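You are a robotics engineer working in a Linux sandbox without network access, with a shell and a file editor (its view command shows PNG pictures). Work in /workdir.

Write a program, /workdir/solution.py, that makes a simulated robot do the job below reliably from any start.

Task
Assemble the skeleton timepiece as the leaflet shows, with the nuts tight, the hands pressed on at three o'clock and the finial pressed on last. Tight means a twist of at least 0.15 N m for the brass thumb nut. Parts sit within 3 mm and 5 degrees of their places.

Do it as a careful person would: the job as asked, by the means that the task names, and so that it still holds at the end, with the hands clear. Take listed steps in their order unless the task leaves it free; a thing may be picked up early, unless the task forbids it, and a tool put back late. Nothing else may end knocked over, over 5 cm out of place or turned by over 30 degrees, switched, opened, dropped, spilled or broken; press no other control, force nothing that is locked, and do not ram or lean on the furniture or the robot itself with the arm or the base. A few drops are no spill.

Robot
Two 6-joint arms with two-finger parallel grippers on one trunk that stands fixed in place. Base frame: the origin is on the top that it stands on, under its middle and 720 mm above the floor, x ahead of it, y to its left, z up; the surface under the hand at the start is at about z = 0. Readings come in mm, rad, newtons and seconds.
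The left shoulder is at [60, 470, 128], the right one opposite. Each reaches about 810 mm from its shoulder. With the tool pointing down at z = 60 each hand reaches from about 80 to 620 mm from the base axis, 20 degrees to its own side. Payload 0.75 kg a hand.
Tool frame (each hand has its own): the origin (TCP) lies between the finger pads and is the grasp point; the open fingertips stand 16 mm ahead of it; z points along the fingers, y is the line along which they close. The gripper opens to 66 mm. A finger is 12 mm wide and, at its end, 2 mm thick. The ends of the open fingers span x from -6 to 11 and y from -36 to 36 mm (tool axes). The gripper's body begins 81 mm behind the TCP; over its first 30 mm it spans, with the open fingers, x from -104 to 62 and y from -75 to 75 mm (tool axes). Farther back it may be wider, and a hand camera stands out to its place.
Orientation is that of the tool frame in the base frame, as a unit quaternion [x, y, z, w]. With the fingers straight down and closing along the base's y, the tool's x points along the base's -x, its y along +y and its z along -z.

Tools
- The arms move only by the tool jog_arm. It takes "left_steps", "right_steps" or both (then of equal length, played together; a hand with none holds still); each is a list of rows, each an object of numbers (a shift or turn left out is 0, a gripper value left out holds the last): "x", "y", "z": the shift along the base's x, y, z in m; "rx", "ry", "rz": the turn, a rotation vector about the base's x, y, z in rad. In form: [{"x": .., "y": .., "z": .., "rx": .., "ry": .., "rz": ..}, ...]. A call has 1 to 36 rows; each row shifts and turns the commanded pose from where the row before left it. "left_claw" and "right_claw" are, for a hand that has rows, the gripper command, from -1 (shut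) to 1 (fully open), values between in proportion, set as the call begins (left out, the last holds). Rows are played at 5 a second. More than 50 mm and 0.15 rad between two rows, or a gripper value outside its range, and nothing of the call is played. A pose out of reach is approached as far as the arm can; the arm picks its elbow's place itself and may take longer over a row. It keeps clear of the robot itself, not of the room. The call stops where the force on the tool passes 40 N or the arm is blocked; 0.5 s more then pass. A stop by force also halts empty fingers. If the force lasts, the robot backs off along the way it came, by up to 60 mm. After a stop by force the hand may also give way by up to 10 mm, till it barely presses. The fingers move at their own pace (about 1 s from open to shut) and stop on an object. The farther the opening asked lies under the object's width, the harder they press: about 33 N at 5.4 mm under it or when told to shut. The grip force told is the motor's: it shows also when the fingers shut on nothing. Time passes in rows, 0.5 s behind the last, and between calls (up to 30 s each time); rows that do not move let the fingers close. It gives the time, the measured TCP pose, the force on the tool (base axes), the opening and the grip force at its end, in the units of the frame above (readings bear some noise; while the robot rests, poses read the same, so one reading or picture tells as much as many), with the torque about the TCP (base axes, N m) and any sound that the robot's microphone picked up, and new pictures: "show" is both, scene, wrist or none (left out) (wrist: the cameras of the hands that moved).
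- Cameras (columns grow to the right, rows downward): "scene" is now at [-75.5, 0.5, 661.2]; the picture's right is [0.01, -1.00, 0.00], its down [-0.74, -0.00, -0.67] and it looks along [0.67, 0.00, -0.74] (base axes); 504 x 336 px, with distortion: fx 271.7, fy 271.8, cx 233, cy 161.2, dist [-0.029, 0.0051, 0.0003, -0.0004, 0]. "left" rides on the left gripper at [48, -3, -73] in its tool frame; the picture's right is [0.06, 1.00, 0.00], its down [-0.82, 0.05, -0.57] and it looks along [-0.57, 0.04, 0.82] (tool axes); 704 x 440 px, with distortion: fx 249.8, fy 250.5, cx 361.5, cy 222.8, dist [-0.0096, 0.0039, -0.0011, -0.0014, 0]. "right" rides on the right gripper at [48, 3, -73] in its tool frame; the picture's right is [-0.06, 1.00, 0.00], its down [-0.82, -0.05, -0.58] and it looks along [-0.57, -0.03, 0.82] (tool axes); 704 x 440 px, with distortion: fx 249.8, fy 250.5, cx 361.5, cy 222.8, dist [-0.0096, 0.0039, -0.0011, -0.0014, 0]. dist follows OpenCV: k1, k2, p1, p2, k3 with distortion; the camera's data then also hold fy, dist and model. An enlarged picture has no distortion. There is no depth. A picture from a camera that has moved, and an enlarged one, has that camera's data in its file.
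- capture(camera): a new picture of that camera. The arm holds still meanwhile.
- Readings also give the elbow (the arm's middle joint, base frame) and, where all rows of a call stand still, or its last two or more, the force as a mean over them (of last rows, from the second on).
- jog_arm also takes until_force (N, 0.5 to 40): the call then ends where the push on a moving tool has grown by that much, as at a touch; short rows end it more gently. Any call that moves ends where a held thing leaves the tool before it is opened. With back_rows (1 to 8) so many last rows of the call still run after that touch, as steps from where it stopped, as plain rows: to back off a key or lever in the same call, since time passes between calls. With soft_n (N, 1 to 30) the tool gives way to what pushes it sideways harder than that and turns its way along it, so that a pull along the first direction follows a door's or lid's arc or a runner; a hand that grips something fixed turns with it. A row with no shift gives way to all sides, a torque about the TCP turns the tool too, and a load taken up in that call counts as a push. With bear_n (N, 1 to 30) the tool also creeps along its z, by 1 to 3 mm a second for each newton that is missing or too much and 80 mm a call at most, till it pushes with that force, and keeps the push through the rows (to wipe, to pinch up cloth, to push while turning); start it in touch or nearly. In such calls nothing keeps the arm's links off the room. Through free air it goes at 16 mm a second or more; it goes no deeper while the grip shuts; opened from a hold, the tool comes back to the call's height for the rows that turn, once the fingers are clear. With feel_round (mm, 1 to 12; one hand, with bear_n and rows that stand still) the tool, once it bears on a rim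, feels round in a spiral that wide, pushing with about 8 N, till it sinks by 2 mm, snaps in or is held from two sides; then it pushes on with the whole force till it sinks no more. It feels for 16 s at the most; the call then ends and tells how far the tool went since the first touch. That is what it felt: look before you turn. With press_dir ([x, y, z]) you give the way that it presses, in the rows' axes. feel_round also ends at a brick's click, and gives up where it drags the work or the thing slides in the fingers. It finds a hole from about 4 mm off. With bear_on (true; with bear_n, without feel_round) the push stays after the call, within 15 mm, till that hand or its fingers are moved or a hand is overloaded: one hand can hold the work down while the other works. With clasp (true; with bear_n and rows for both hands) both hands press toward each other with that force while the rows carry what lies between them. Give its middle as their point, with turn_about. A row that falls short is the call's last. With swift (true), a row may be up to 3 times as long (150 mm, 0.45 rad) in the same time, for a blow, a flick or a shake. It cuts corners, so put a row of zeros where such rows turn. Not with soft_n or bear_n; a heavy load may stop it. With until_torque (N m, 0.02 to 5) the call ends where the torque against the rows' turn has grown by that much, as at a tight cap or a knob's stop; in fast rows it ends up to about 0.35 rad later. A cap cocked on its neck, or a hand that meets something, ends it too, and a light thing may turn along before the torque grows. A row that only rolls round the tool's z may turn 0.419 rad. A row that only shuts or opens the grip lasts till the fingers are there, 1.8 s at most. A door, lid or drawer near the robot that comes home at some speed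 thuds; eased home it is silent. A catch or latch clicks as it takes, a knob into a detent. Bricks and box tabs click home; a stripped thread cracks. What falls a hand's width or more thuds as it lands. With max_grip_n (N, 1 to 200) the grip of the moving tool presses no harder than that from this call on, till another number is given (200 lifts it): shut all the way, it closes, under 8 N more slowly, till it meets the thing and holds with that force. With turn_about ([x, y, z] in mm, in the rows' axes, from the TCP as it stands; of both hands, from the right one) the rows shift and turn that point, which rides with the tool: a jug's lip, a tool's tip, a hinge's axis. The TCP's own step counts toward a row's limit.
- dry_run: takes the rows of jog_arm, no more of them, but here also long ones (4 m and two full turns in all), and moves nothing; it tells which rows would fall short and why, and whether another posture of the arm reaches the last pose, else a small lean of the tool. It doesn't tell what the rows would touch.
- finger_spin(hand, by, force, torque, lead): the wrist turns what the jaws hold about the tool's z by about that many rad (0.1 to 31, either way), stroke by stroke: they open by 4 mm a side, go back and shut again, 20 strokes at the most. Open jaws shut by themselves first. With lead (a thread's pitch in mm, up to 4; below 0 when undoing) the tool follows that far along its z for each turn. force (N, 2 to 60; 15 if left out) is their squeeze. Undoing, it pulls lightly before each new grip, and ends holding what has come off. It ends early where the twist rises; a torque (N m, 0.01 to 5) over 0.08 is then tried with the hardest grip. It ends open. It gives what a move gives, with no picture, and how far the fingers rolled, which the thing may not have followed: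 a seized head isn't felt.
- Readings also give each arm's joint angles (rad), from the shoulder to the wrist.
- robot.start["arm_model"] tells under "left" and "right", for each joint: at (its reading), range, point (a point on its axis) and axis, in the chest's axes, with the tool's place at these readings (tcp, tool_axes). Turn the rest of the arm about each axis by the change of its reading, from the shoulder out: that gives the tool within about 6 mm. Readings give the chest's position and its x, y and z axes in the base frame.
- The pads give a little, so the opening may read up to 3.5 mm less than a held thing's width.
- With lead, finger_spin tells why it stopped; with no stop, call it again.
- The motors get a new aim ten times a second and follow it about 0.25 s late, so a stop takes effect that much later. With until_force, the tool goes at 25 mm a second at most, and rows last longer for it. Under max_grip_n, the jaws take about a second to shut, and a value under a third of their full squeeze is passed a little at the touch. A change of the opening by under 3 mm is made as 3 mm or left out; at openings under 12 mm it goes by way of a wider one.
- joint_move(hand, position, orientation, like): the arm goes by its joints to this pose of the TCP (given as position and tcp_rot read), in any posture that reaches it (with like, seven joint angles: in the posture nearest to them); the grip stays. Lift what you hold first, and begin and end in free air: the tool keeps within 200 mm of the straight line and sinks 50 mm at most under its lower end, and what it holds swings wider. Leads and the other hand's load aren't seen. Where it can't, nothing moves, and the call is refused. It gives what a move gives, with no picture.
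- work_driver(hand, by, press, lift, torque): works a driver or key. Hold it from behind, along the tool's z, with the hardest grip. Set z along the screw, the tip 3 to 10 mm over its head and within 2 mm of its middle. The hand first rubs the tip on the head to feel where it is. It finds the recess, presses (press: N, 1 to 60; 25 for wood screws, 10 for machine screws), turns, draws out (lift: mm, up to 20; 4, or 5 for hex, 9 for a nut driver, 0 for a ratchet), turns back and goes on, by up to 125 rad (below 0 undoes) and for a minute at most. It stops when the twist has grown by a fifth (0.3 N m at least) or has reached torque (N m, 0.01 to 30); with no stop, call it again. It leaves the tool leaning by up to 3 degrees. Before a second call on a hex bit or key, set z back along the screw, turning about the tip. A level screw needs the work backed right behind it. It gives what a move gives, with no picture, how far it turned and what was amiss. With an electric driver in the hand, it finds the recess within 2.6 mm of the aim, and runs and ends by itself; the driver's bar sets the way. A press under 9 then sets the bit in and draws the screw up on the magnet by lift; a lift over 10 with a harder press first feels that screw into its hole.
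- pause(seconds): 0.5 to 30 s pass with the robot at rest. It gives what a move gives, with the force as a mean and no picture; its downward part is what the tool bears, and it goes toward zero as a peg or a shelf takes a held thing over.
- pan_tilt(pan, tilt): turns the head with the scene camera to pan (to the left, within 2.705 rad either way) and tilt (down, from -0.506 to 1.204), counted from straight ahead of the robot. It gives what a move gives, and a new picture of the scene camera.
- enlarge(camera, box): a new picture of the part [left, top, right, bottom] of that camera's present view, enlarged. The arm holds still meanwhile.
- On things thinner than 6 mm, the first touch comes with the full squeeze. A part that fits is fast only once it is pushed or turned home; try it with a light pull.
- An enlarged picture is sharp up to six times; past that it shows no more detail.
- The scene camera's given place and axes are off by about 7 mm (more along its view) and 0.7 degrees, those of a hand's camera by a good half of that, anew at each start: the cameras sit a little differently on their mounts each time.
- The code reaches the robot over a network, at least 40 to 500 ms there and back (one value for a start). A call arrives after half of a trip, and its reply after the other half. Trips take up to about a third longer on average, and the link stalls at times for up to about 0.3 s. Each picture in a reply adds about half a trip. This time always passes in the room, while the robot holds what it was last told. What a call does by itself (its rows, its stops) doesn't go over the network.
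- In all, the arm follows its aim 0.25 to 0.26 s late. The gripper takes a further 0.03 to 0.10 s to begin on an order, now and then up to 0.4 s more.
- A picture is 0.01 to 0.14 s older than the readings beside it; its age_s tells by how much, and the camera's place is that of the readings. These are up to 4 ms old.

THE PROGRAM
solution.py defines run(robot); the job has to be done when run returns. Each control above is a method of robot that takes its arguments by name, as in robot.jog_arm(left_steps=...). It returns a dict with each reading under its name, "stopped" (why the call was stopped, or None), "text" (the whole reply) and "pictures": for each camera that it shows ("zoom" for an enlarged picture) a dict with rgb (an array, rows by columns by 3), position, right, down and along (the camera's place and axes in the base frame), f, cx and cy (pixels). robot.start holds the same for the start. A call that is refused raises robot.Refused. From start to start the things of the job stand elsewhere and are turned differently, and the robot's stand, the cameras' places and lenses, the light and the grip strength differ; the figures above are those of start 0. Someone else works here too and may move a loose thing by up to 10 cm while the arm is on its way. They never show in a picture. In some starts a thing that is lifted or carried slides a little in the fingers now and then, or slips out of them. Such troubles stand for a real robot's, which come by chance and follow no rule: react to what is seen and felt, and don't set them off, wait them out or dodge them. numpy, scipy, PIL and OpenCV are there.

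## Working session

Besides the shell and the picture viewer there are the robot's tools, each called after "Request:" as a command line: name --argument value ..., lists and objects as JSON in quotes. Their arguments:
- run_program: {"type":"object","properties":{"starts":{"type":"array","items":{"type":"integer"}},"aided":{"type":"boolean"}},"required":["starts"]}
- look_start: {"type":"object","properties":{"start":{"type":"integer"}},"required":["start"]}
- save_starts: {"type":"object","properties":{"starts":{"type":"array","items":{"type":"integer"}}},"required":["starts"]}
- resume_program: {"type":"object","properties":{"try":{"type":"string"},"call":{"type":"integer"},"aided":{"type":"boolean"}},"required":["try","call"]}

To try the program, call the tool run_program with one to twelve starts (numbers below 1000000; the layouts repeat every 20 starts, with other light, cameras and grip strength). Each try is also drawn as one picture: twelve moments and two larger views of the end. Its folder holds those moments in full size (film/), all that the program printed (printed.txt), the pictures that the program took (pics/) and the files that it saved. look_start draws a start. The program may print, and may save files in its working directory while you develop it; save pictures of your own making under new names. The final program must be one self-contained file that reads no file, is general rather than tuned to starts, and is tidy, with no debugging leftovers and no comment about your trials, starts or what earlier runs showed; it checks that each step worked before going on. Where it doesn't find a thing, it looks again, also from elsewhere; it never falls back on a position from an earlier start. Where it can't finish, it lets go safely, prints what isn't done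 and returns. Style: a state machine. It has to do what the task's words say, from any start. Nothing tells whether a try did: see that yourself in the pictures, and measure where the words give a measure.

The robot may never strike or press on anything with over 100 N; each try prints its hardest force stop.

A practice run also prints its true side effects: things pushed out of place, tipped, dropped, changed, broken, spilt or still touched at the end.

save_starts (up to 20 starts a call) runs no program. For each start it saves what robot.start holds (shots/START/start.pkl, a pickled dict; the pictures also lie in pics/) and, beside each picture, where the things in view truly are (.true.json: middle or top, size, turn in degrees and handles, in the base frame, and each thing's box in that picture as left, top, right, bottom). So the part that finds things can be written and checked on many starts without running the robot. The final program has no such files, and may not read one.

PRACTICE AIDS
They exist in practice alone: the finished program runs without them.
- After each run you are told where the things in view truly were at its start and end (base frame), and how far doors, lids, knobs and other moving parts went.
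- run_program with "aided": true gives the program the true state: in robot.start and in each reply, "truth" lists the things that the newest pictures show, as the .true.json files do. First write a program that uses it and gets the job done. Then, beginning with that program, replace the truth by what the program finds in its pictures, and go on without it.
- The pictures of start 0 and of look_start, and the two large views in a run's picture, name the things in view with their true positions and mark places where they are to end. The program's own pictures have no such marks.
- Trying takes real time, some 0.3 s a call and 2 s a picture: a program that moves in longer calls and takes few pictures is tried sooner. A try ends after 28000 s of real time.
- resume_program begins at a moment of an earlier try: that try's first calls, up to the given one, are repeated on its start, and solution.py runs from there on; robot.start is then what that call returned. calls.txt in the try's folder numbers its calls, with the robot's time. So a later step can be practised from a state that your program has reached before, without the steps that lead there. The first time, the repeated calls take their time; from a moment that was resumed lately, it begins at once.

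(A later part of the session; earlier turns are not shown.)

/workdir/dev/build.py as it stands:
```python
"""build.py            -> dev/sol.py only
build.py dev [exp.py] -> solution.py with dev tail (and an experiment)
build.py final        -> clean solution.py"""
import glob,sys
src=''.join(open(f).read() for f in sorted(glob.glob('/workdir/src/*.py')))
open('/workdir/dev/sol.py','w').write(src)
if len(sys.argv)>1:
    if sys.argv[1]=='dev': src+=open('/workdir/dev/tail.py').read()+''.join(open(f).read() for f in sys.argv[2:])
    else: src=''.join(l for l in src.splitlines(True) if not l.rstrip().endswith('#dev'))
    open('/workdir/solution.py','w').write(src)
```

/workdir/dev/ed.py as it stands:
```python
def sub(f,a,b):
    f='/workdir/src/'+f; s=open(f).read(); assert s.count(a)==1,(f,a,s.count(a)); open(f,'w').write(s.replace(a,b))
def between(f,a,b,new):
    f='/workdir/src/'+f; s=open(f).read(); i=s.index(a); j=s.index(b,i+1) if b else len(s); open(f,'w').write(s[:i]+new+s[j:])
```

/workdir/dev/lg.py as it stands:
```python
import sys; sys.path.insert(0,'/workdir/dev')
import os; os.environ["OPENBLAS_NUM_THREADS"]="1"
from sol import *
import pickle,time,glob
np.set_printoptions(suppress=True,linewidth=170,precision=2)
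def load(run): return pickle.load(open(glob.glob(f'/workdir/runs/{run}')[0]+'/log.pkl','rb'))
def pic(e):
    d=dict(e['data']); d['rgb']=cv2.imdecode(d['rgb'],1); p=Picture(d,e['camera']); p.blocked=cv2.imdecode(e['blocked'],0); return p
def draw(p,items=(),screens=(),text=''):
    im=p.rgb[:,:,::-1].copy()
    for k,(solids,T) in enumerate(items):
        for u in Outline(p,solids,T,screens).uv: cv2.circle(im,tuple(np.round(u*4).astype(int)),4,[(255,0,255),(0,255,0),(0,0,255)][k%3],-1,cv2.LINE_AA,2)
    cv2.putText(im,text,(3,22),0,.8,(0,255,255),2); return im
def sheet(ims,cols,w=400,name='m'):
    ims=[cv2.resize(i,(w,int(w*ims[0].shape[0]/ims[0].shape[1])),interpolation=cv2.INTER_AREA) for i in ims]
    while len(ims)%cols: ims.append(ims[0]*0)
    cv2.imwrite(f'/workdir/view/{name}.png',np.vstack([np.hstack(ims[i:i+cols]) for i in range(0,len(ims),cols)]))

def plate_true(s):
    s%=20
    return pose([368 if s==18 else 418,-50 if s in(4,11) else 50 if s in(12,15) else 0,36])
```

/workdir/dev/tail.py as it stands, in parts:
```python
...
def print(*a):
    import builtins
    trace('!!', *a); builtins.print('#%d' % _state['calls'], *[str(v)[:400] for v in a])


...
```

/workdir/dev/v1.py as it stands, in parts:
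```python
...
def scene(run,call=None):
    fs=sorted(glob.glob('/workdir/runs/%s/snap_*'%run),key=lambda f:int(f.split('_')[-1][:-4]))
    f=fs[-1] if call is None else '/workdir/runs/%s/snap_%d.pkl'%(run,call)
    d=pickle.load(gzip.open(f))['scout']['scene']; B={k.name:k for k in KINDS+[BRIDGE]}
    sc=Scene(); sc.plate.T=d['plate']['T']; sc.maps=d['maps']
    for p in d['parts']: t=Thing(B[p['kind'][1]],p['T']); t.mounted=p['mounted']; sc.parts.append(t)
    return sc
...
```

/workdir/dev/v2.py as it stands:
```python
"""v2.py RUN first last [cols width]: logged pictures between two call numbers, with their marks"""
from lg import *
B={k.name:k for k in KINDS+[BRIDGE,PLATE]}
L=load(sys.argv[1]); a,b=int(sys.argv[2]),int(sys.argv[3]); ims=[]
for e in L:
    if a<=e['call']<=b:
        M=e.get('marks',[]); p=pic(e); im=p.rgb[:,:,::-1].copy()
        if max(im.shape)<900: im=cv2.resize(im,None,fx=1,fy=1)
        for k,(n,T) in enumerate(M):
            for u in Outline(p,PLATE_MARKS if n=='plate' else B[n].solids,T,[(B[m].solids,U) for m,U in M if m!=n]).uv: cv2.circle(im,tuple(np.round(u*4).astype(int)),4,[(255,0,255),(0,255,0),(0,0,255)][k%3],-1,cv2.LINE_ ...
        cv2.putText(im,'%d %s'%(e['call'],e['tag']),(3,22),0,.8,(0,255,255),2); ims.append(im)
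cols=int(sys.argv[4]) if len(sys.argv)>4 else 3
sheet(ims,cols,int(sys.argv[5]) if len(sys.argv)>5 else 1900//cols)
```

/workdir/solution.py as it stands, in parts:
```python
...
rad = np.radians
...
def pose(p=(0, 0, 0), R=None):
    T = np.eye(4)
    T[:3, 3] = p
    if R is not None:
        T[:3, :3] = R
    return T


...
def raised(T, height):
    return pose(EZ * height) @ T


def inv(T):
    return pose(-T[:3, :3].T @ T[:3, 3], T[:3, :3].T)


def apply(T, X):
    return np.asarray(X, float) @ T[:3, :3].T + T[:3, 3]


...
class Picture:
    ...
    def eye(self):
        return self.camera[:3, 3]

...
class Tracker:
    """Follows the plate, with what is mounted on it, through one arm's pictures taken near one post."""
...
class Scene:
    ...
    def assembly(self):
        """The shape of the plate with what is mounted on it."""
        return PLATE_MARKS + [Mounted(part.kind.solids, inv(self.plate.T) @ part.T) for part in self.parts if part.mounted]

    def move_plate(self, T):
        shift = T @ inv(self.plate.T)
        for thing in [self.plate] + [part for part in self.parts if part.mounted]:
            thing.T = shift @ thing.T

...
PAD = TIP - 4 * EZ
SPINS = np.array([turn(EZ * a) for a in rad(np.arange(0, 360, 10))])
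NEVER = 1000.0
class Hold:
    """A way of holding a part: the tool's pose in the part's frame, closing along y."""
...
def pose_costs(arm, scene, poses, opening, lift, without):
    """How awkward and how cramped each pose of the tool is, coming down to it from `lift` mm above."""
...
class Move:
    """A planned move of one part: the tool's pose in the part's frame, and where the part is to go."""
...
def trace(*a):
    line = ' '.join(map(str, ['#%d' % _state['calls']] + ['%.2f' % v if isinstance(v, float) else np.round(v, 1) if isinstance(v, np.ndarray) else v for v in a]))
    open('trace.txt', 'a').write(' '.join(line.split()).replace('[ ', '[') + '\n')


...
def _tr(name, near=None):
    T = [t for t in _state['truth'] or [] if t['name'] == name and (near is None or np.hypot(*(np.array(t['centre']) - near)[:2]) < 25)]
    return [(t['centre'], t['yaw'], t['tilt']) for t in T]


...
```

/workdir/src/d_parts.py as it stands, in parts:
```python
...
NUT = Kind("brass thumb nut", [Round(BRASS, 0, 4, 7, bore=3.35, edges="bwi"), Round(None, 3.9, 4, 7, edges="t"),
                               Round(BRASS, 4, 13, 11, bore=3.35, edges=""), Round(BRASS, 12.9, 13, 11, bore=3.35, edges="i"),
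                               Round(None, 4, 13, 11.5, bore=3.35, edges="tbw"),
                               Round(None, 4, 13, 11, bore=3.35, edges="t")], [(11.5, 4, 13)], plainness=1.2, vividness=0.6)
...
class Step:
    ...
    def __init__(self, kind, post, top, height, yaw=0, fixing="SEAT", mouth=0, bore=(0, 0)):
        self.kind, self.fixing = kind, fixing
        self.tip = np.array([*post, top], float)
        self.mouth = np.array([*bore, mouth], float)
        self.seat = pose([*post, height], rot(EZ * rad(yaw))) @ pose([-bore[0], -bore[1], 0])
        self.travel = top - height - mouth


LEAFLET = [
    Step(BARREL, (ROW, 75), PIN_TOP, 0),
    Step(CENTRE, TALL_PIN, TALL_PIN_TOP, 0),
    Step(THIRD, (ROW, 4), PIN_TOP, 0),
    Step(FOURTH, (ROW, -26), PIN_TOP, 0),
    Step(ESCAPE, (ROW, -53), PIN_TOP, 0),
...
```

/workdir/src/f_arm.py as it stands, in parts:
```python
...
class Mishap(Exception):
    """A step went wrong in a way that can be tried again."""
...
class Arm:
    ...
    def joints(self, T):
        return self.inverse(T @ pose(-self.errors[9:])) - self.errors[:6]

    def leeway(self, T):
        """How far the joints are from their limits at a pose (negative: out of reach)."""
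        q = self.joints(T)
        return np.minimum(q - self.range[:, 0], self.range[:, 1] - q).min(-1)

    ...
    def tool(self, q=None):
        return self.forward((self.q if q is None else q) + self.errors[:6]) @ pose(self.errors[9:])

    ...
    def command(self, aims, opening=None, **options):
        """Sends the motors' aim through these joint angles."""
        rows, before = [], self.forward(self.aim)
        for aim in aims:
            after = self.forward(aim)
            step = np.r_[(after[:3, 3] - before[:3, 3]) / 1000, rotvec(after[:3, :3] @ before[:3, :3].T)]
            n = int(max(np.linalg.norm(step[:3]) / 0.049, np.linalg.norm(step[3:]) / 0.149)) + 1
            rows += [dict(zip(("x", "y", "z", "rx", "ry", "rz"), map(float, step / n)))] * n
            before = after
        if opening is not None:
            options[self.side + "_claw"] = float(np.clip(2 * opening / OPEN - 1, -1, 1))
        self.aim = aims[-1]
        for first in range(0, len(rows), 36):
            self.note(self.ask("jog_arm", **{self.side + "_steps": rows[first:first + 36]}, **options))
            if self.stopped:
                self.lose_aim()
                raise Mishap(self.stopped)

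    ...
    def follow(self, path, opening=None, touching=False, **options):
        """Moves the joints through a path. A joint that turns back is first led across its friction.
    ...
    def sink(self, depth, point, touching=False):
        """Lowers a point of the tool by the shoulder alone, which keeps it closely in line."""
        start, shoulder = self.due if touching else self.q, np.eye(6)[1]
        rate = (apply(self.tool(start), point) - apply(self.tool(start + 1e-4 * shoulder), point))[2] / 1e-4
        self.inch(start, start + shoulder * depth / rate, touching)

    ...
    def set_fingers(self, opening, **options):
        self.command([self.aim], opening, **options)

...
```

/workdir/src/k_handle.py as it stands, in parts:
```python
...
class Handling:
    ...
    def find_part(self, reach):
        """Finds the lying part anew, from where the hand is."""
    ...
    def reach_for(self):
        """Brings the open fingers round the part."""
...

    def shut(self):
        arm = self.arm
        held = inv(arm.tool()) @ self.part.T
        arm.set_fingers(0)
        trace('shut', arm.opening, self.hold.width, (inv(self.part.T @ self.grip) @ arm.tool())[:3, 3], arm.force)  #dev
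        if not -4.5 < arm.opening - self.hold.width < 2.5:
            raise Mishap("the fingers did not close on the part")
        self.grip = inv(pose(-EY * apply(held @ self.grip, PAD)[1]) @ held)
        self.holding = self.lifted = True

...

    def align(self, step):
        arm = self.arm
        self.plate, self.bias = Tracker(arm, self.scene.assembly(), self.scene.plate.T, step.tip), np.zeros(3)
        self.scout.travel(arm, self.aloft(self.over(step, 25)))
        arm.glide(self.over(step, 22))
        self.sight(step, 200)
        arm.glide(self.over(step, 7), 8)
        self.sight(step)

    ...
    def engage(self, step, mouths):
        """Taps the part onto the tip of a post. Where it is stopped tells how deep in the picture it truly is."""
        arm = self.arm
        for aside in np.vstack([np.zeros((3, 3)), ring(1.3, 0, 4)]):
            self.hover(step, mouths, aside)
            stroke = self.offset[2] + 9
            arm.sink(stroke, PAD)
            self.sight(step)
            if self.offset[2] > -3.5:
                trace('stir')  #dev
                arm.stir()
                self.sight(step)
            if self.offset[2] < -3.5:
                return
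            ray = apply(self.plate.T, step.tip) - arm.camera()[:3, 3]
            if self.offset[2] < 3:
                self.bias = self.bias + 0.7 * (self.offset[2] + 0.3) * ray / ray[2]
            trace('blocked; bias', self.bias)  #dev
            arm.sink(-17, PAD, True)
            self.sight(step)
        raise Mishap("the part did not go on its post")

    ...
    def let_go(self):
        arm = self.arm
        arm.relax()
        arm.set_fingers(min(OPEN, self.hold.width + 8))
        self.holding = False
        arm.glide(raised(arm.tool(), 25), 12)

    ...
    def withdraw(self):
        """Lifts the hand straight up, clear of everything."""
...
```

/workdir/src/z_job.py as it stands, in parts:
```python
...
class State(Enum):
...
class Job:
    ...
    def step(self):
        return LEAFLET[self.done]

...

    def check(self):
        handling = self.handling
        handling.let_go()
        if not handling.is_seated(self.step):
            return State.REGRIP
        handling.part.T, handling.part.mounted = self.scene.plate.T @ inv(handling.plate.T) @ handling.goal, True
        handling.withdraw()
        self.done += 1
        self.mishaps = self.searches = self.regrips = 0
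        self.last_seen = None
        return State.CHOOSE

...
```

```bash
cd /workdir
cat > src/l_fasten.py <<'E'
# ------------------------------------------------------------------ screwing

THREAD_PITCH, TIGHT = 1.0, 0.22


def plan_strokes(arms, scene, part, seat):
    """The move with the longest strokes on a nut, and the spins of one stroke (clockwise)."""
    best = (-NEVER,)
    for arm, pitch in product(arms, rad([0, 10, 20, 30, 40])):
        hold = Hold(NUT, NUT.bands[0], pitch, 10)
        poses = seat @ SPINS @ hold.T
        able = (pose_costs(arm, scene, poses, hold.opening, 40, part) < 12) & (arm.leeway(poses) > 0.17)
        able &= np.abs(arm.joints(poses)[:, 5]) < 2.6
        for first in np.flatnonzero(able):
            spins = (first - np.arange(len(SPINS))) % len(SPINS)
            spins = spins[:able[spins].argmin()]
            best = max(best, (len(spins) - 9 * pitch, arm, hold, SPINS[spins]), key=lambda plan: plan[0])
    if best[0] < 0:
        raise Mishap("found no way to turn it")
    _, arm, hold, spins = best
    trace('strokes', arm.side, np.degrees(hold.pitch), len(spins))  #dev
    return Move(0, arm, part, hold, np.eye(4), spins[0] @ hold.T, seat), spins


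class Screwing(Handling):
    """Runs a nut down its stud stroke by stroke. The grip is limited, so that the fingers slip once the nut is tight."""

    def __init__(self, scout, part, step):
        seat = scout.scene.plate.T @ step.seat
        part.T = raised(seat, np.clip(part.T[2, 3] - seat[2, 3], 0, 7))
        move, self.spins = plan_strokes(scout.arms, scout.scene, part, seat)
        super().__init__(scout, move)
        self.track(step)

    def sweep(self, spins, height, touching):
        """Swings the hand about the stud; gives the twist that the wrist's last joint then bears (N m, clockwise)."""
        arm, swift = self.arm, self.hold.pitch == 0
        path = [arm.joints(raised(self.goal, height) @ spin @ self.hold.T) for spin in spins]
        arm.follow(path[(len(path) - 1) % 2::2] if swift else path, touching=touching, swift=bool(swift))
        return -arm.torque @ arm.tool()[:3, 2] / np.cos(self.hold.pitch)

    def tighten(self, step):
        arm = self.arm
        self.reach_for()
        self.sight_free(step)
        height, squeeze = (inv(self.goal) @ self.part.T)[2, 3], 10
        self.goal = pose(np.r_[self.part.T[:2, 3], self.goal[2, 3]], self.goal[:3, :3])
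        lead = THREAD_PITCH * (len(self.spins) - 1) / len(SPINS)
        while height > -4:
            self.shut(max_grip_n=squeeze)
            twist = self.sweep(self.spins, max(height, 0) - 2, True)
            trace('stroke', height, 'twist', twist, arm.force, 'miss', apply(arm.tool(), PAD) - apply(arm.tool(arm.due), PAD), arm.opening)  #dev
            arm.set_fingers(self.hold.opening)
            self.holding = False
            height -= lead
            idle = self.sweep(self.spins[::-1], max(height, 0), False)
            self.sight_free(step); trace('  idle', idle, _tr('brass thumb nut', self.goal[:3, 3]), 'seen', (inv(self.goal) @ self.part.T)[:3, 3], 'hand', (inv(self.part.T @ self.planned_grip) @ arm.tool())[:3, 3], _tr('timepiece back plate'))  #dev
            if twist + idle > TIGHT:
                return
        raise Mishap("it did not get tight")

    def sight_free(self, step):
        self.find_part(3)


E
cd dev && python - <<'E'
from ed import *
sub('k_handle.py','''    def shut(self):''','''    def shut(self, max_grip_n=200):''')
sub('k_handle.py','''        arm.set_fingers(0)
''','''        arm.set_fingers(0, max_grip_n=max_grip_n)
''')
sub('k_handle.py','''    def align(self, step):
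        arm = self.arm
        self.plate, self.bias = Tracker(arm, self.scene.assembly(), self.scene.plate.T, step.tip), np.zeros(3)
''','''    def track(self, step):
        self.plate, self.bias = Tracker(self.arm, self.scene.assembly(), self.scene.plate.T, step.tip), np.zeros(3)

    def align(self, step):
        arm = self.arm
        self.track(step)
''')
sub('f_arm.py','''            n = int(max(np.linalg.norm(step[:3]) / 0.049, np.linalg.norm(step[3:]) / 0.149)) + 1
''','''            n = int(max(np.linalg.norm(step[:3]) / 0.049, np.linalg.norm(step[3:]) / 0.149) / (3 if options.get("swift") else 1)) + 1
''')
sub('k_handle.py','''            if self.offset[2] > -3.5:
''','''            if self.offset[2] > -step.bite:
''')
sub('k_handle.py','''            if self.offset[2] < -3.5:
''','''            if self.offset[2] < -step.bite:
''')
sub('k_handle.py','stroke = self.offset[2] + 9\n            arm.sink(stroke, PAD)','arm.sink(self.offset[2] + 9, PAD)')
sub('d_parts.py','''        self.travel = top - height - mouth
''','''        self.travel = top - height - mouth
        self.bite = 3.5 if fixing == "SEAT" else 1.9
''')
sub('z_job.py','''    def check(self):
''','''    def screw(self):
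        self.handling.let_go()
        self.handling.withdraw()
        self.handling = Screwing(self.scout, self.handling.part, self.step)
        self.handling.tighten(self.step)
        return State.CHECK

    def check(self):
''')
E
cat > e_n3.py <<'E'
LEAFLET[11], LEAFLET[12], LEAFLET[13] = LEAFLET[12], LEAFLET[13], LEAFLET[11]
E
echo 13 > stop.txt; cd ..; python dev/build.py dev dev/e_n3.py; cd dev; python - <<'E'
from lg import *
import gzip
src=open('/workdir/solution.py').read(); G={}; exec(src,G)
class R: 
    start={}; Refused=Exception
job=G['_resume'](R,'024_start3',534); G['trace']=print
sc=job.scout
for dy in (0,-50,50):
  for k in (11,12,13):
    st=G['LEAFLET'][k]; job.scene.move_plate(pose([418,dy,36])); t=time.time()
    G['plan_strokes'](sc.arms,job.scene,None,job.scene.plate.T@st.seat)
E
```

```text
strokes right 0.0 30
strokes right 29.999999999999996 16
strokes left 0.0 30
strokes right 0.0 29
strokes right 0.0 29
strokes left 0.0 30
strokes right 0.0 30
strokes right 40.0 13
strokes left 0.0 30
```

Request:
resume_program --try "024_start3" --call 489 --aided true

```text
start 3: the program ran to its end; ended at 1695 s after 712 calls; force stops 0; side effects: none; picture: runs/030_start3/film.png
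truly, at the start (base frame, mm): mainspring barrel middle [521.0, 343.0, 32.0], turned 81.0 degrees; center wheel middle [361.0, 331.0, 32.0], turned -102.0 degrees; third wheel middle [440.0, 265.0, 32.0], turned -180.0 degrees; fourth wheel middle [468.0, 183.0, 32.0], turned 139.0 degrees; escape wheel middle [234.0, 163.0, 32.0], turned -163.0 degrees; pallet anchor middle [346.0, 191.0, 32.0], turned 37.0 degrees; brass pillar middle [306.0, 335.0, 33.0], turned -90.0 degrees; brass pillar middle [211.0, 112.0, 33.0], turned 12.0 degrees; bridge bar middle [281.0, 0.0, 24.0], turned -90.0 degrees; clock face middle [412.0, -378.0, 18.0], turned 155.0 degrees; bell stem middle [448.0, -209.0, 35.0], turned 77.0 degrees; steel bell middle [481.0, -270.0, 20.0], turned -90.0 degrees; brass thumb nut middle [326.0, -190.0, 17.0], turned -90.0 degrees; brass thumb nut middle [326.0, -260.0, 17.0], turned -90.0 degrees; brass thumb nut middle [316.0, -330.0, 17.0], turned -90.0 degrees; short hour pointer middle [366.0, -209.0, 15.0], turned 63.0 degrees
truly, at the end (base frame, mm): mainspring barrel middle [396.0, 72.0, 58.0], turned 9.0 degrees; center wheel middle [395.0, 35.0, 58.0], turned -119.0 degrees; third wheel middle [394.0, 1.0, 58.0], turned -25.0 degrees; fourth wheel middle [393.0, -28.0, 58.0], turned 99.0 degrees; escape wheel middle [393.0, -54.0, 58.0], turned -2.0 degrees; pallet anchor middle [393.0, -75.0, 58.0], turned -93.0 degrees; brass pillar middle [391.0, -108.0, 58.0], turned -78.0 degrees; brass pillar middle [398.0, 116.0, 59.0], turned 146.0 degrees; bridge bar middle [395.0, 4.0, 85.0], turned -92.0 degrees; clock face middle [412.0, -380.0, 17.0], turned 157.0 degrees; bell stem middle [453.0, -53.0, 61.0], turned 70.0 degrees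; steel bell middle [453.0, -54.0, 78.0], turned -53.0 degrees; brass thumb nut middle [327.0, -189.0, 17.0], turned -90.0 degrees; brass thumb nut middle [391.0, -108.0, 95.0], turned -66.0 degrees; brass thumb nut middle [294.0, -302.0, 17.0], turned -72.0 degrees; short hour pointer middle [367.0, -208.0, 15.0], turned 63.0 degrees
#622 brass thumb nut, screw: stopped in row 10 (right hand): the held thing left the tool; the commanded pose is now the measured one
#738 brass thumb nut, insert: the part did not go on its post
#861 brass thumb nut, insert: the part did not go on its post
#982 brass thumb nut, insert: the part did not go on its post
#1073 brass thumb nut, insert: the part did not go on its post
#1186 brass thumb nut, insert: the part did not go on its post
#1201 not done: brass thumb nut, brass thumb nut, brass thumb nut, clock face, hour hand, minute hand, finial
#1201 calls 1201 pictures 291 robot time 1694.5 wall 3690 cpu 253
```

```bash
cd /workdir; cut -c1-190 runs/030_start3/trace.txt | awk '/== brass th/{p=1} p' | grep -v "find\|held\| plate" | head -120
```

```text
#526 == brass thumb nut right final cost 1.54 pitch 0 h 7.33
#539 shut 21.70 23.00 [-1.1 0.1 0.1] [5.3 4.6 0.6]
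#544 offset [1.7 2.9 22.8] tilt [-0.6 -0.2 0.2] [1. 2.1 3. ]
#546 offset [0.5 -0.5 8.4] tilt [0. -0.5 0.2] [8.9 12.5 1.4]
#548 offset [-1.7 -0.2 5. ] tilt [0.6 -0.1 0.1] [-6.5 -7.9 -1.4]
#550 offset [-0.4 0.7 4.9] tilt [0.4 -0.5 -0.2] [-1.9 -2.3 1.2]
#552 offset [0.6 -0.5 3.3] tilt [-0. -0.3 -0.2] [-4.9 -5.1 -0.3]
#554 offset [0.8 -0.5 1.8] tilt [-0. 0. -0.1] [-5.4 -6.6 10.1]
#554 stir
#556 offset [2.4 1.2 1.7] tilt [-0.1 0.7 -0.1] [-1.4 -1.3 12.4]
#556 blocked; bias [0. -0.6 1.4]
#558 offset [2.1 1.2 3.2] tilt [-0.2 0.4 -0.1] [8.2 8.9 -0.2]
#560 offset [0.7 -0. 9.2] tilt [-0.1 0.3 -0.1] [10.8 11.7 1.1]
#562 offset [-1.1 0.1 9.3] tilt [0.1 0.4 -0.1] [6.3 7.8 2.4]
#564 offset [-0.9 -0.3 9.2] tilt [0.1 0.5 -0.1] [0.4 0.6 -0.1]
#566 offset [0.7 -0.3 9.1] tilt [-0.1 0.2 -0.1] [2.6 3.8 0.6]
#568 offset [-0.9 0.9 -4.9] tilt [0.5 0.3 -0. ] [-3.2 -5.2 2.6]
#572 strokes right 0.00 30
#581 shut 21.00 23.00 [0.5 0.4 -1. ] [-0.9 -0.6 0.1]
#582 stroke 5.99 twist 0.15 [7.4 6.3 0.9] miss [0.1 -1.2 1.9] 21.00
#585 idle -0.05 [([396.0, -106.0, 101.0], 23.0, 0)] seen [0.2 0.1 5.4] hand [-0.5 0.2 -0.1] []
#586 shut 22.40 23.00 [-0.1 0.7 0.3] [3.7 5.6 -0.2]
#587 stroke 5.18 twist 0.13 [4.6 5. 0.8] miss [0.1 -4.3 1.1] 20.60
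#590 idle -0.10 [([396.0, -106.0, 100.0], 113.0, 0)] seen [-0.1 0.2 4.9] hand [1.2 0.6 0.6] []
#591 shut 22.40 23.00 [1. 0.6 0.8] [2.1 4.1 0.2]
#592 stroke 4.38 twist 0.13 [5.5 3.5 3. ] miss [0.3 -4. 0.6] 21.00
#595 idle -0.09 [([396.0, -106.0, 99.0], -156.0, 0)] seen [-0.1 0.1 3.8] hand [0.1 0.2 -0.6] []
#596 shut 22.40 23.00 [-0.9 0.7 -1.1] [2.7 3.7 -1.1]
#597 stroke 3.57 twist 0.18 [6.2 4.8 2.4] miss [0.1 -4.3 1.9] 21.00
#600 idle -0.07 [([396.0, -106.0, 98.0], -66.0, 0)] seen [0. 0.1 3.1] hand [-1.2 -0.3 2.2] []
#601 shut 22.40 23.00 [-0.3 0.6 2.7] [8.2 9.8 1.1]
#602 stroke 2.77 twist 0.11 [6.6 6.7 0.5] miss [0.1 -0.7 -0.9] 21.00
#605 idle -0.10 [([396.0, -106.0, 98.0], 23.0, 0)] seen [0.3 0.2 2.3] hand [-0.4 -1.1 -0.4] []
#606 shut 22.40 23.00 [1.1 0.5 -1.9] [6.4 8.8 -0.1]
#607 stroke 1.96 twist 0.09 [7.6 6.7 3.5] miss [0.3 -1.5 1.4] 21.00
#610 idle -0.09 [([396.0, -106.0, 97.0], 113.0, 0)] seen [0. 0.2 1.6] hand [-1.6 -2.1 2. ] []
#611 shut 22.40 23.00 [1. 0.7 2.2] [6.8 7.9 -1.1]
#612 stroke 1.15 twist 0.14 [3.1 1. 0. ] miss [0.3 -3.6 -0.2] 20.60
#615 idle -0.08 [([396.0, -106.0, 96.0], -157.0, 0)] seen [0.1 0.2 0.8] hand [0.2 -0.5 1.3] []
#616 shut 22.40 23.00 [2.6 0.4 -0.8] [6.9 8.3 0. ]
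#617 stroke 0.35 twist 0.26 [6.7 5.8 1.1] miss [0.7 -2.8 0. ] 21.30
#620 idle -0.08 [([396.0, -106.0, 95.0], -63.0, 0)] seen [0.1 0.2 0.1] hand [0.3 -0.1 0.8] []
#621 shut 22.00 23.00 [0.9 0.6 -0.7] [9.1 10.6 0.3]
#624 == brass thumb nut right final cost 1.59 pitch 0 h 7.33
#633 shut 21.70 23.00 [-0.4 -1. 0.3] [0.5 -0.6 3.1]
#638 offset [4.3 3.8 19.2] tilt [0.1 -0.7 1. ] [10.5 11.3 1.6]
#640 offset [2.4 -1.3 5.9] tilt [0.4 -0.3 0.6] [11.7 12. 1.3]
#642 offset [-1.5 -0.7 6.3] tilt [1. 0.7 0.2] [-3.3 -4.4 -3.5]
#644 offset [-0.2 1.1 6.6] tilt [0.8 0.3 0.1] [-0.8 -1.4 -1.6]
#646 offset [0.8 -0.3 8.5] tilt [0.1 0.4 -0.3] [-1.7 -2.1 -4.2]
#648 offset [1.1 1.5 9.5] tilt [0.5 -0.2 -0.3] [8.1 8.7 -0.1]
#650 offset [-0.7 -0.4 9.9] tilt [0.4 0.7 -0. ] [-4.1 -4. -2.9]
#652 offset [-0. 0.4 -0.8] tilt [0.4 1.8 -0. ] [-7.1 -8.6 6.5]
#652 stir
#654 offset [1.1 1.2 -0.9] tilt [0.5 0.7 0.1] [-5.4 -6.8 7.2]
#654 blocked; bias [0. 0.2 -0.4]
#656 offset [-0.8 -0. 5. ] tilt [0.8 0.3 0. ] [2.5 3.8 -4.3]
#658 offset [1.8 1.3 4.9] tilt [0.8 -0.5 -0.2] [3.1 5.2 1. ]
#660 offset [-0.3 1.1 5.1] tilt [1.1 -0.2 -0.3] [6.7 8. -0.2]
#662 offset [-0.9 -1.3 5.3] tilt [0.8 0.4 -0.3] [1.6 1.5 -1.2]
#664 offset [-0.7 -1.2 5.5] tilt [0.6 0.4 -0.3] [-1.2 -1.1 -0.9]
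#666 offset [0.1 -0.3 5.8] tilt [0.4 0.1 -0.3] [1.1 0.5 -1.2]
#668 offset [0.8 0.1 -0.3] tilt [0.5 0.6 -0.3] [-7.9 -9. 5.5]
#668 stir
#670 offset [1.5 0.6 -0.4] tilt [0.6 0.3 -0.2] [-6.2 -6.7 6.5]
#670 blocked; bias [0. 0.2 -0.5]
#672 offset [1.4 1.5 8. ] tilt [0.9 -1. -0.2] [7.5 9.3 0.3]
#674 offset [-0.4 -0.6 6.4] tilt [1. -0.1 -0.2] [-3.7 -4.1 0.7]
#676 offset [0.8 0.4 5.5] tilt [1. -0.3 -0.2] [6.6 9.4 1.3]
#678 offset [-0.8 -1.6 5.5] tilt [0.7 0.3 -0.3] [0.8 1.4 -1.6]
#680 offset [0.3 -0.4 5.5] tilt [0.8 -0.3 -0.3] [1.9 2.8 0. ]
#682 offset [0.9 -0.2 -0.4] tilt [0.7 -0. -0.3] [-4.4 -4.9 6.8]
#682 stir
#684 offset [1. -0.2 -0.4] tilt [0.7 0.2 -0.3] [-1.3 -2.4 10.6]
#684 blocked; bias [0. 0.3 -0.6]
#686 offset [0.5 -0.1 6.3] tilt [0.9 -0.5 -0.4] [8.6 10.4 0.8]
#688 offset [1.8 0.3 2.9] tilt [0.8 -0.5 0.1] [-2.9 -2.8 0.4]
#690 offset [1.5 -0.6 2.8] tilt [0.6 -0.4 -0.6] [3.4 4.8 0.2]
#692 offset [1.7 -0. -0.3] tilt [0.6 -0.3 -0.6] [1.9 4.4 10.2]
#692 stir
#694 offset [1.8 -0.1 -0.4] tilt [0.6 -0.1 -0.2] [0.1 0.9 11.3]
#694 blocked; bias [0. 0.3 -0.7]
#696 offset [0.9 0.1 6.5] tilt [1. -1.1 -0.3] [7.3 9.7 -0.3]
#698 offset [1.2 -0.3 2.9] tilt [-0. -0.8 -0. ] [-0.7 -1.1 2.1]
#700 offset [0.5 -0.1 0.1] tilt [-0. -0.3 -0.1] [0.1 -1.1 0.6]
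#702 offset [-0.6 -0.5 3.8] tilt [0.2 -0.7 -0.1] [5.3 6.3 -1.7]
#704 offset [-0.3 -0.1 1.7] tilt [0.1 -0.6 0. ] [-5.9 -7.8 -1.9]
#706 offset [-0.9 1.5 0.4] tilt [0.8 -0.8 0. ] [-5.1 -5.4 0.1]
#708 offset [0.2 0.9 5.2] tilt [0.7 -1.3 0.1] [4.8 6.3 -2.3]
#710 offset [0.6 2.2 -0.3] tilt [0.6 -0.5 0.1] [-5.5 -7. 7.3]
#710 stir
#712 offset [1.2 2. -0.4] tilt [0.4 -0.1 0.2] [-3.9 -5.1 8.2]
#712 blocked; bias [0. 0.3 -0.7]
#714 offset [0.7 2.9 8.1] tilt [0.8 -1.4 0.1] [9.4 11.7 1.3]
#716 offset [-0.6 -0.8 7.1] tilt [0.4 -0.5 -0.1] [1.6 1.1 3.7]
#718 offset [-2.2 -0.2 6.3] tilt [0.9 -0.4 0.1] [1.9 2.3 -0.1]
#720 offset [-1. -0.5 4.6] tilt [0.7 -0.3 -0.2] [-0.2 -0.7 2.2]
#722 offset [-1.2 -0.7 0.1] tilt [0.3 0.4 -0.2] [-6.2 -7.5 6.8]
#722 stir
#724 offset [-1.2 -0.6 0.1] tilt [0.5 0.1 -0.1] [0.5 0.9 13. ]
#724 blocked; bias [-0. 0.2 -0.4]
#726 offset [-2.3 -0.8 3.9] tilt [0.8 -0.5 -0.1] [3.2 4.3 -2.5]
#728 offset [0.7 -0.6 3.8] tilt [0.2 -1.2 0.2] [0.5 0.4 2. ]
#730 offset [-0.5 -2.1 -0.4] tilt [-0.2 -0.5 -0.1] [-2.4 -2.8 1.3]
#732 offset [-0.3 -1.4 5.3] tilt [-0.3 -1.2 -0.1] [8.9 10.5 0.9]
#734 offset [-0.4 -1.7 -0.4] tilt [-0.2 -0.9 -0.1] [-7.4 -8.3 8.6]
#734 stir
#736 offset [0.5 -0.9 -0.5] tilt [-0.2 -0.5 -0. ] [-5. -4.9 10.3]
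#736 blocked; bias [0. 0.2 -0.5]
#738 offset [0.4 -0.4 5.4] tilt [0.5 -1.2 -0.1] [7.7 8.8 -1.5]
#738 !! brass thumb nut, insert: the part did not go on its post
#760 == brass thumb nut right final cost 1.53 pitch 0 h 7.33
#772 shut 20.30 23.00 [-0.9 0.1 -0.4] [0.4 -0.2 0.3]
#777 offset [5.5 2.5 19.8] tilt [-0.1 -0.6 0.4] [0.3 2.6 3.8]
#779 offset [-0.3 0.5 6.7] tilt [0.2 -0.2 0.1] [10.6 10.8 1.2]
#781 offset [0.5 -0.3 7. ] tilt [-0.4 -0. -0.3] [1.5 0.8 -0.8]
#783 offset [-0.3 -0.7 3.2] tilt [-0.4 0.7 -0.3] [-8.3 -9.6 9.6]
#783 stir
#785 offset [1.4 0.9 3.8] tilt [-0.5 0.3 -0.2] [0.9 2. 14.4]
#785 blocked; bias [0. 0. 0.]
```

```bash
cd /workdir
cut -c1-200 runs/030_start3/trace.txt | awk '/^#61[5-9]|^#62[0-4]|^#638/' ; cd dev; python - <<'E'
from lg import *
L=load('030_start3'); prev={}
for e in L:
    if 540<e['call']<760:
        for t in e['truth'] or []:
            if t['name'] in('timepiece back plate','bridge bar') or (t['name']=='brass thumb nut' and abs(t['centre'][1]+106)<12 and 605<e['call']<645):
                v=(t['centre'],t['yaw'])
                if prev.get(t['name'])!=v: print(e['call'],e['tag'],t['name'],v)
                prev[t['name']]=v
E
python v2.py 030_start3 615 640 3 500
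```

```text
#615 find 0.99 [401.1 -104.3 89.8] [0.1 -0. -0.7] 0.21
#615 idle -0.08 [([396.0, -106.0, 96.0], -157.0, 0)] seen [0.1 0.2 0.8] hand [0.2 -0.5 1.3] []
#616 shut 22.40 23.00 [2.6 0.4 -0.8] [6.9 8.3 0. ]
#617 stroke 0.35 twist 0.26 [6.7 5.8 1.1] miss [0.7 -2.8 0. ] 21.30
#620 find 0.98 [401.1 -104.3 89.1] [0.1 -0. -0.7] 0.12
#620 idle -0.08 [([396.0, -106.0, 95.0], -63.0, 0)] seen [0.1 0.2 0.1] hand [0.3 -0.1 0.8] []
#621 shut 22.00 23.00 [0.9 0.6 -0.7] [9.1 10.6 0.3]
#622 !! stopped jog_arm stopped in row 10 (right hand): the held thing left the tool; the commanded pose is now the measured one
#622 !! brass thumb nut, screw: stopped in row 10 (right hand): the held thing left the tool; the commanded pose is now the measured one
#624 == brass thumb nut right final cost 1.59 pitch 0 h 7.33
#638 held 1.05 pad [-0.4 -0.1 0.8] turn [0. 0.1 -0. ] opening 21.70
#638 plate 0.60 340 [-3.1 -3. 2.6] [-0.7 0.3 -1.3]
#638 offset [4.3 3.8 19.2] tilt [0.1 -0.7 1. ] [10.5 11.3 1.6]
541 lift bridge bar ([397.0, 7.0, 85.0], -90.0)
610 find_part brass thumb nut ([396.0, -106.0, 97.0], 113.0)
615 find_part brass thumb nut ([396.0, -106.0, 96.0], -157.0)
620 find_part brass thumb nut ([396.0, -106.0, 95.0], -63.0)
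628 find_part bridge bar ([394.0, 3.0, 85.0], -92.0)
628 find_part brass thumb nut ([389.0, -109.0, 95.0], -68.0)
638 sight brass thumb nut ([397.0, -106.0, 128.0], -40.0)
640 sight brass thumb nut ([389.0, -109.0, 95.0], -68.0)
640 sight brass thumb nut ([393.0, -111.0, 116.0], -41.0)
642 sight brass thumb nut ([389.0, -109.0, 95.0], -68.0)
642 sight brass thumb nut ([389.0, -110.0, 116.0], -42.0)
644 sight brass thumb nut ([389.0, -109.0, 95.0], -68.0)
644 sight brass thumb nut ([390.0, -109.0, 116.0], -42.0)
```

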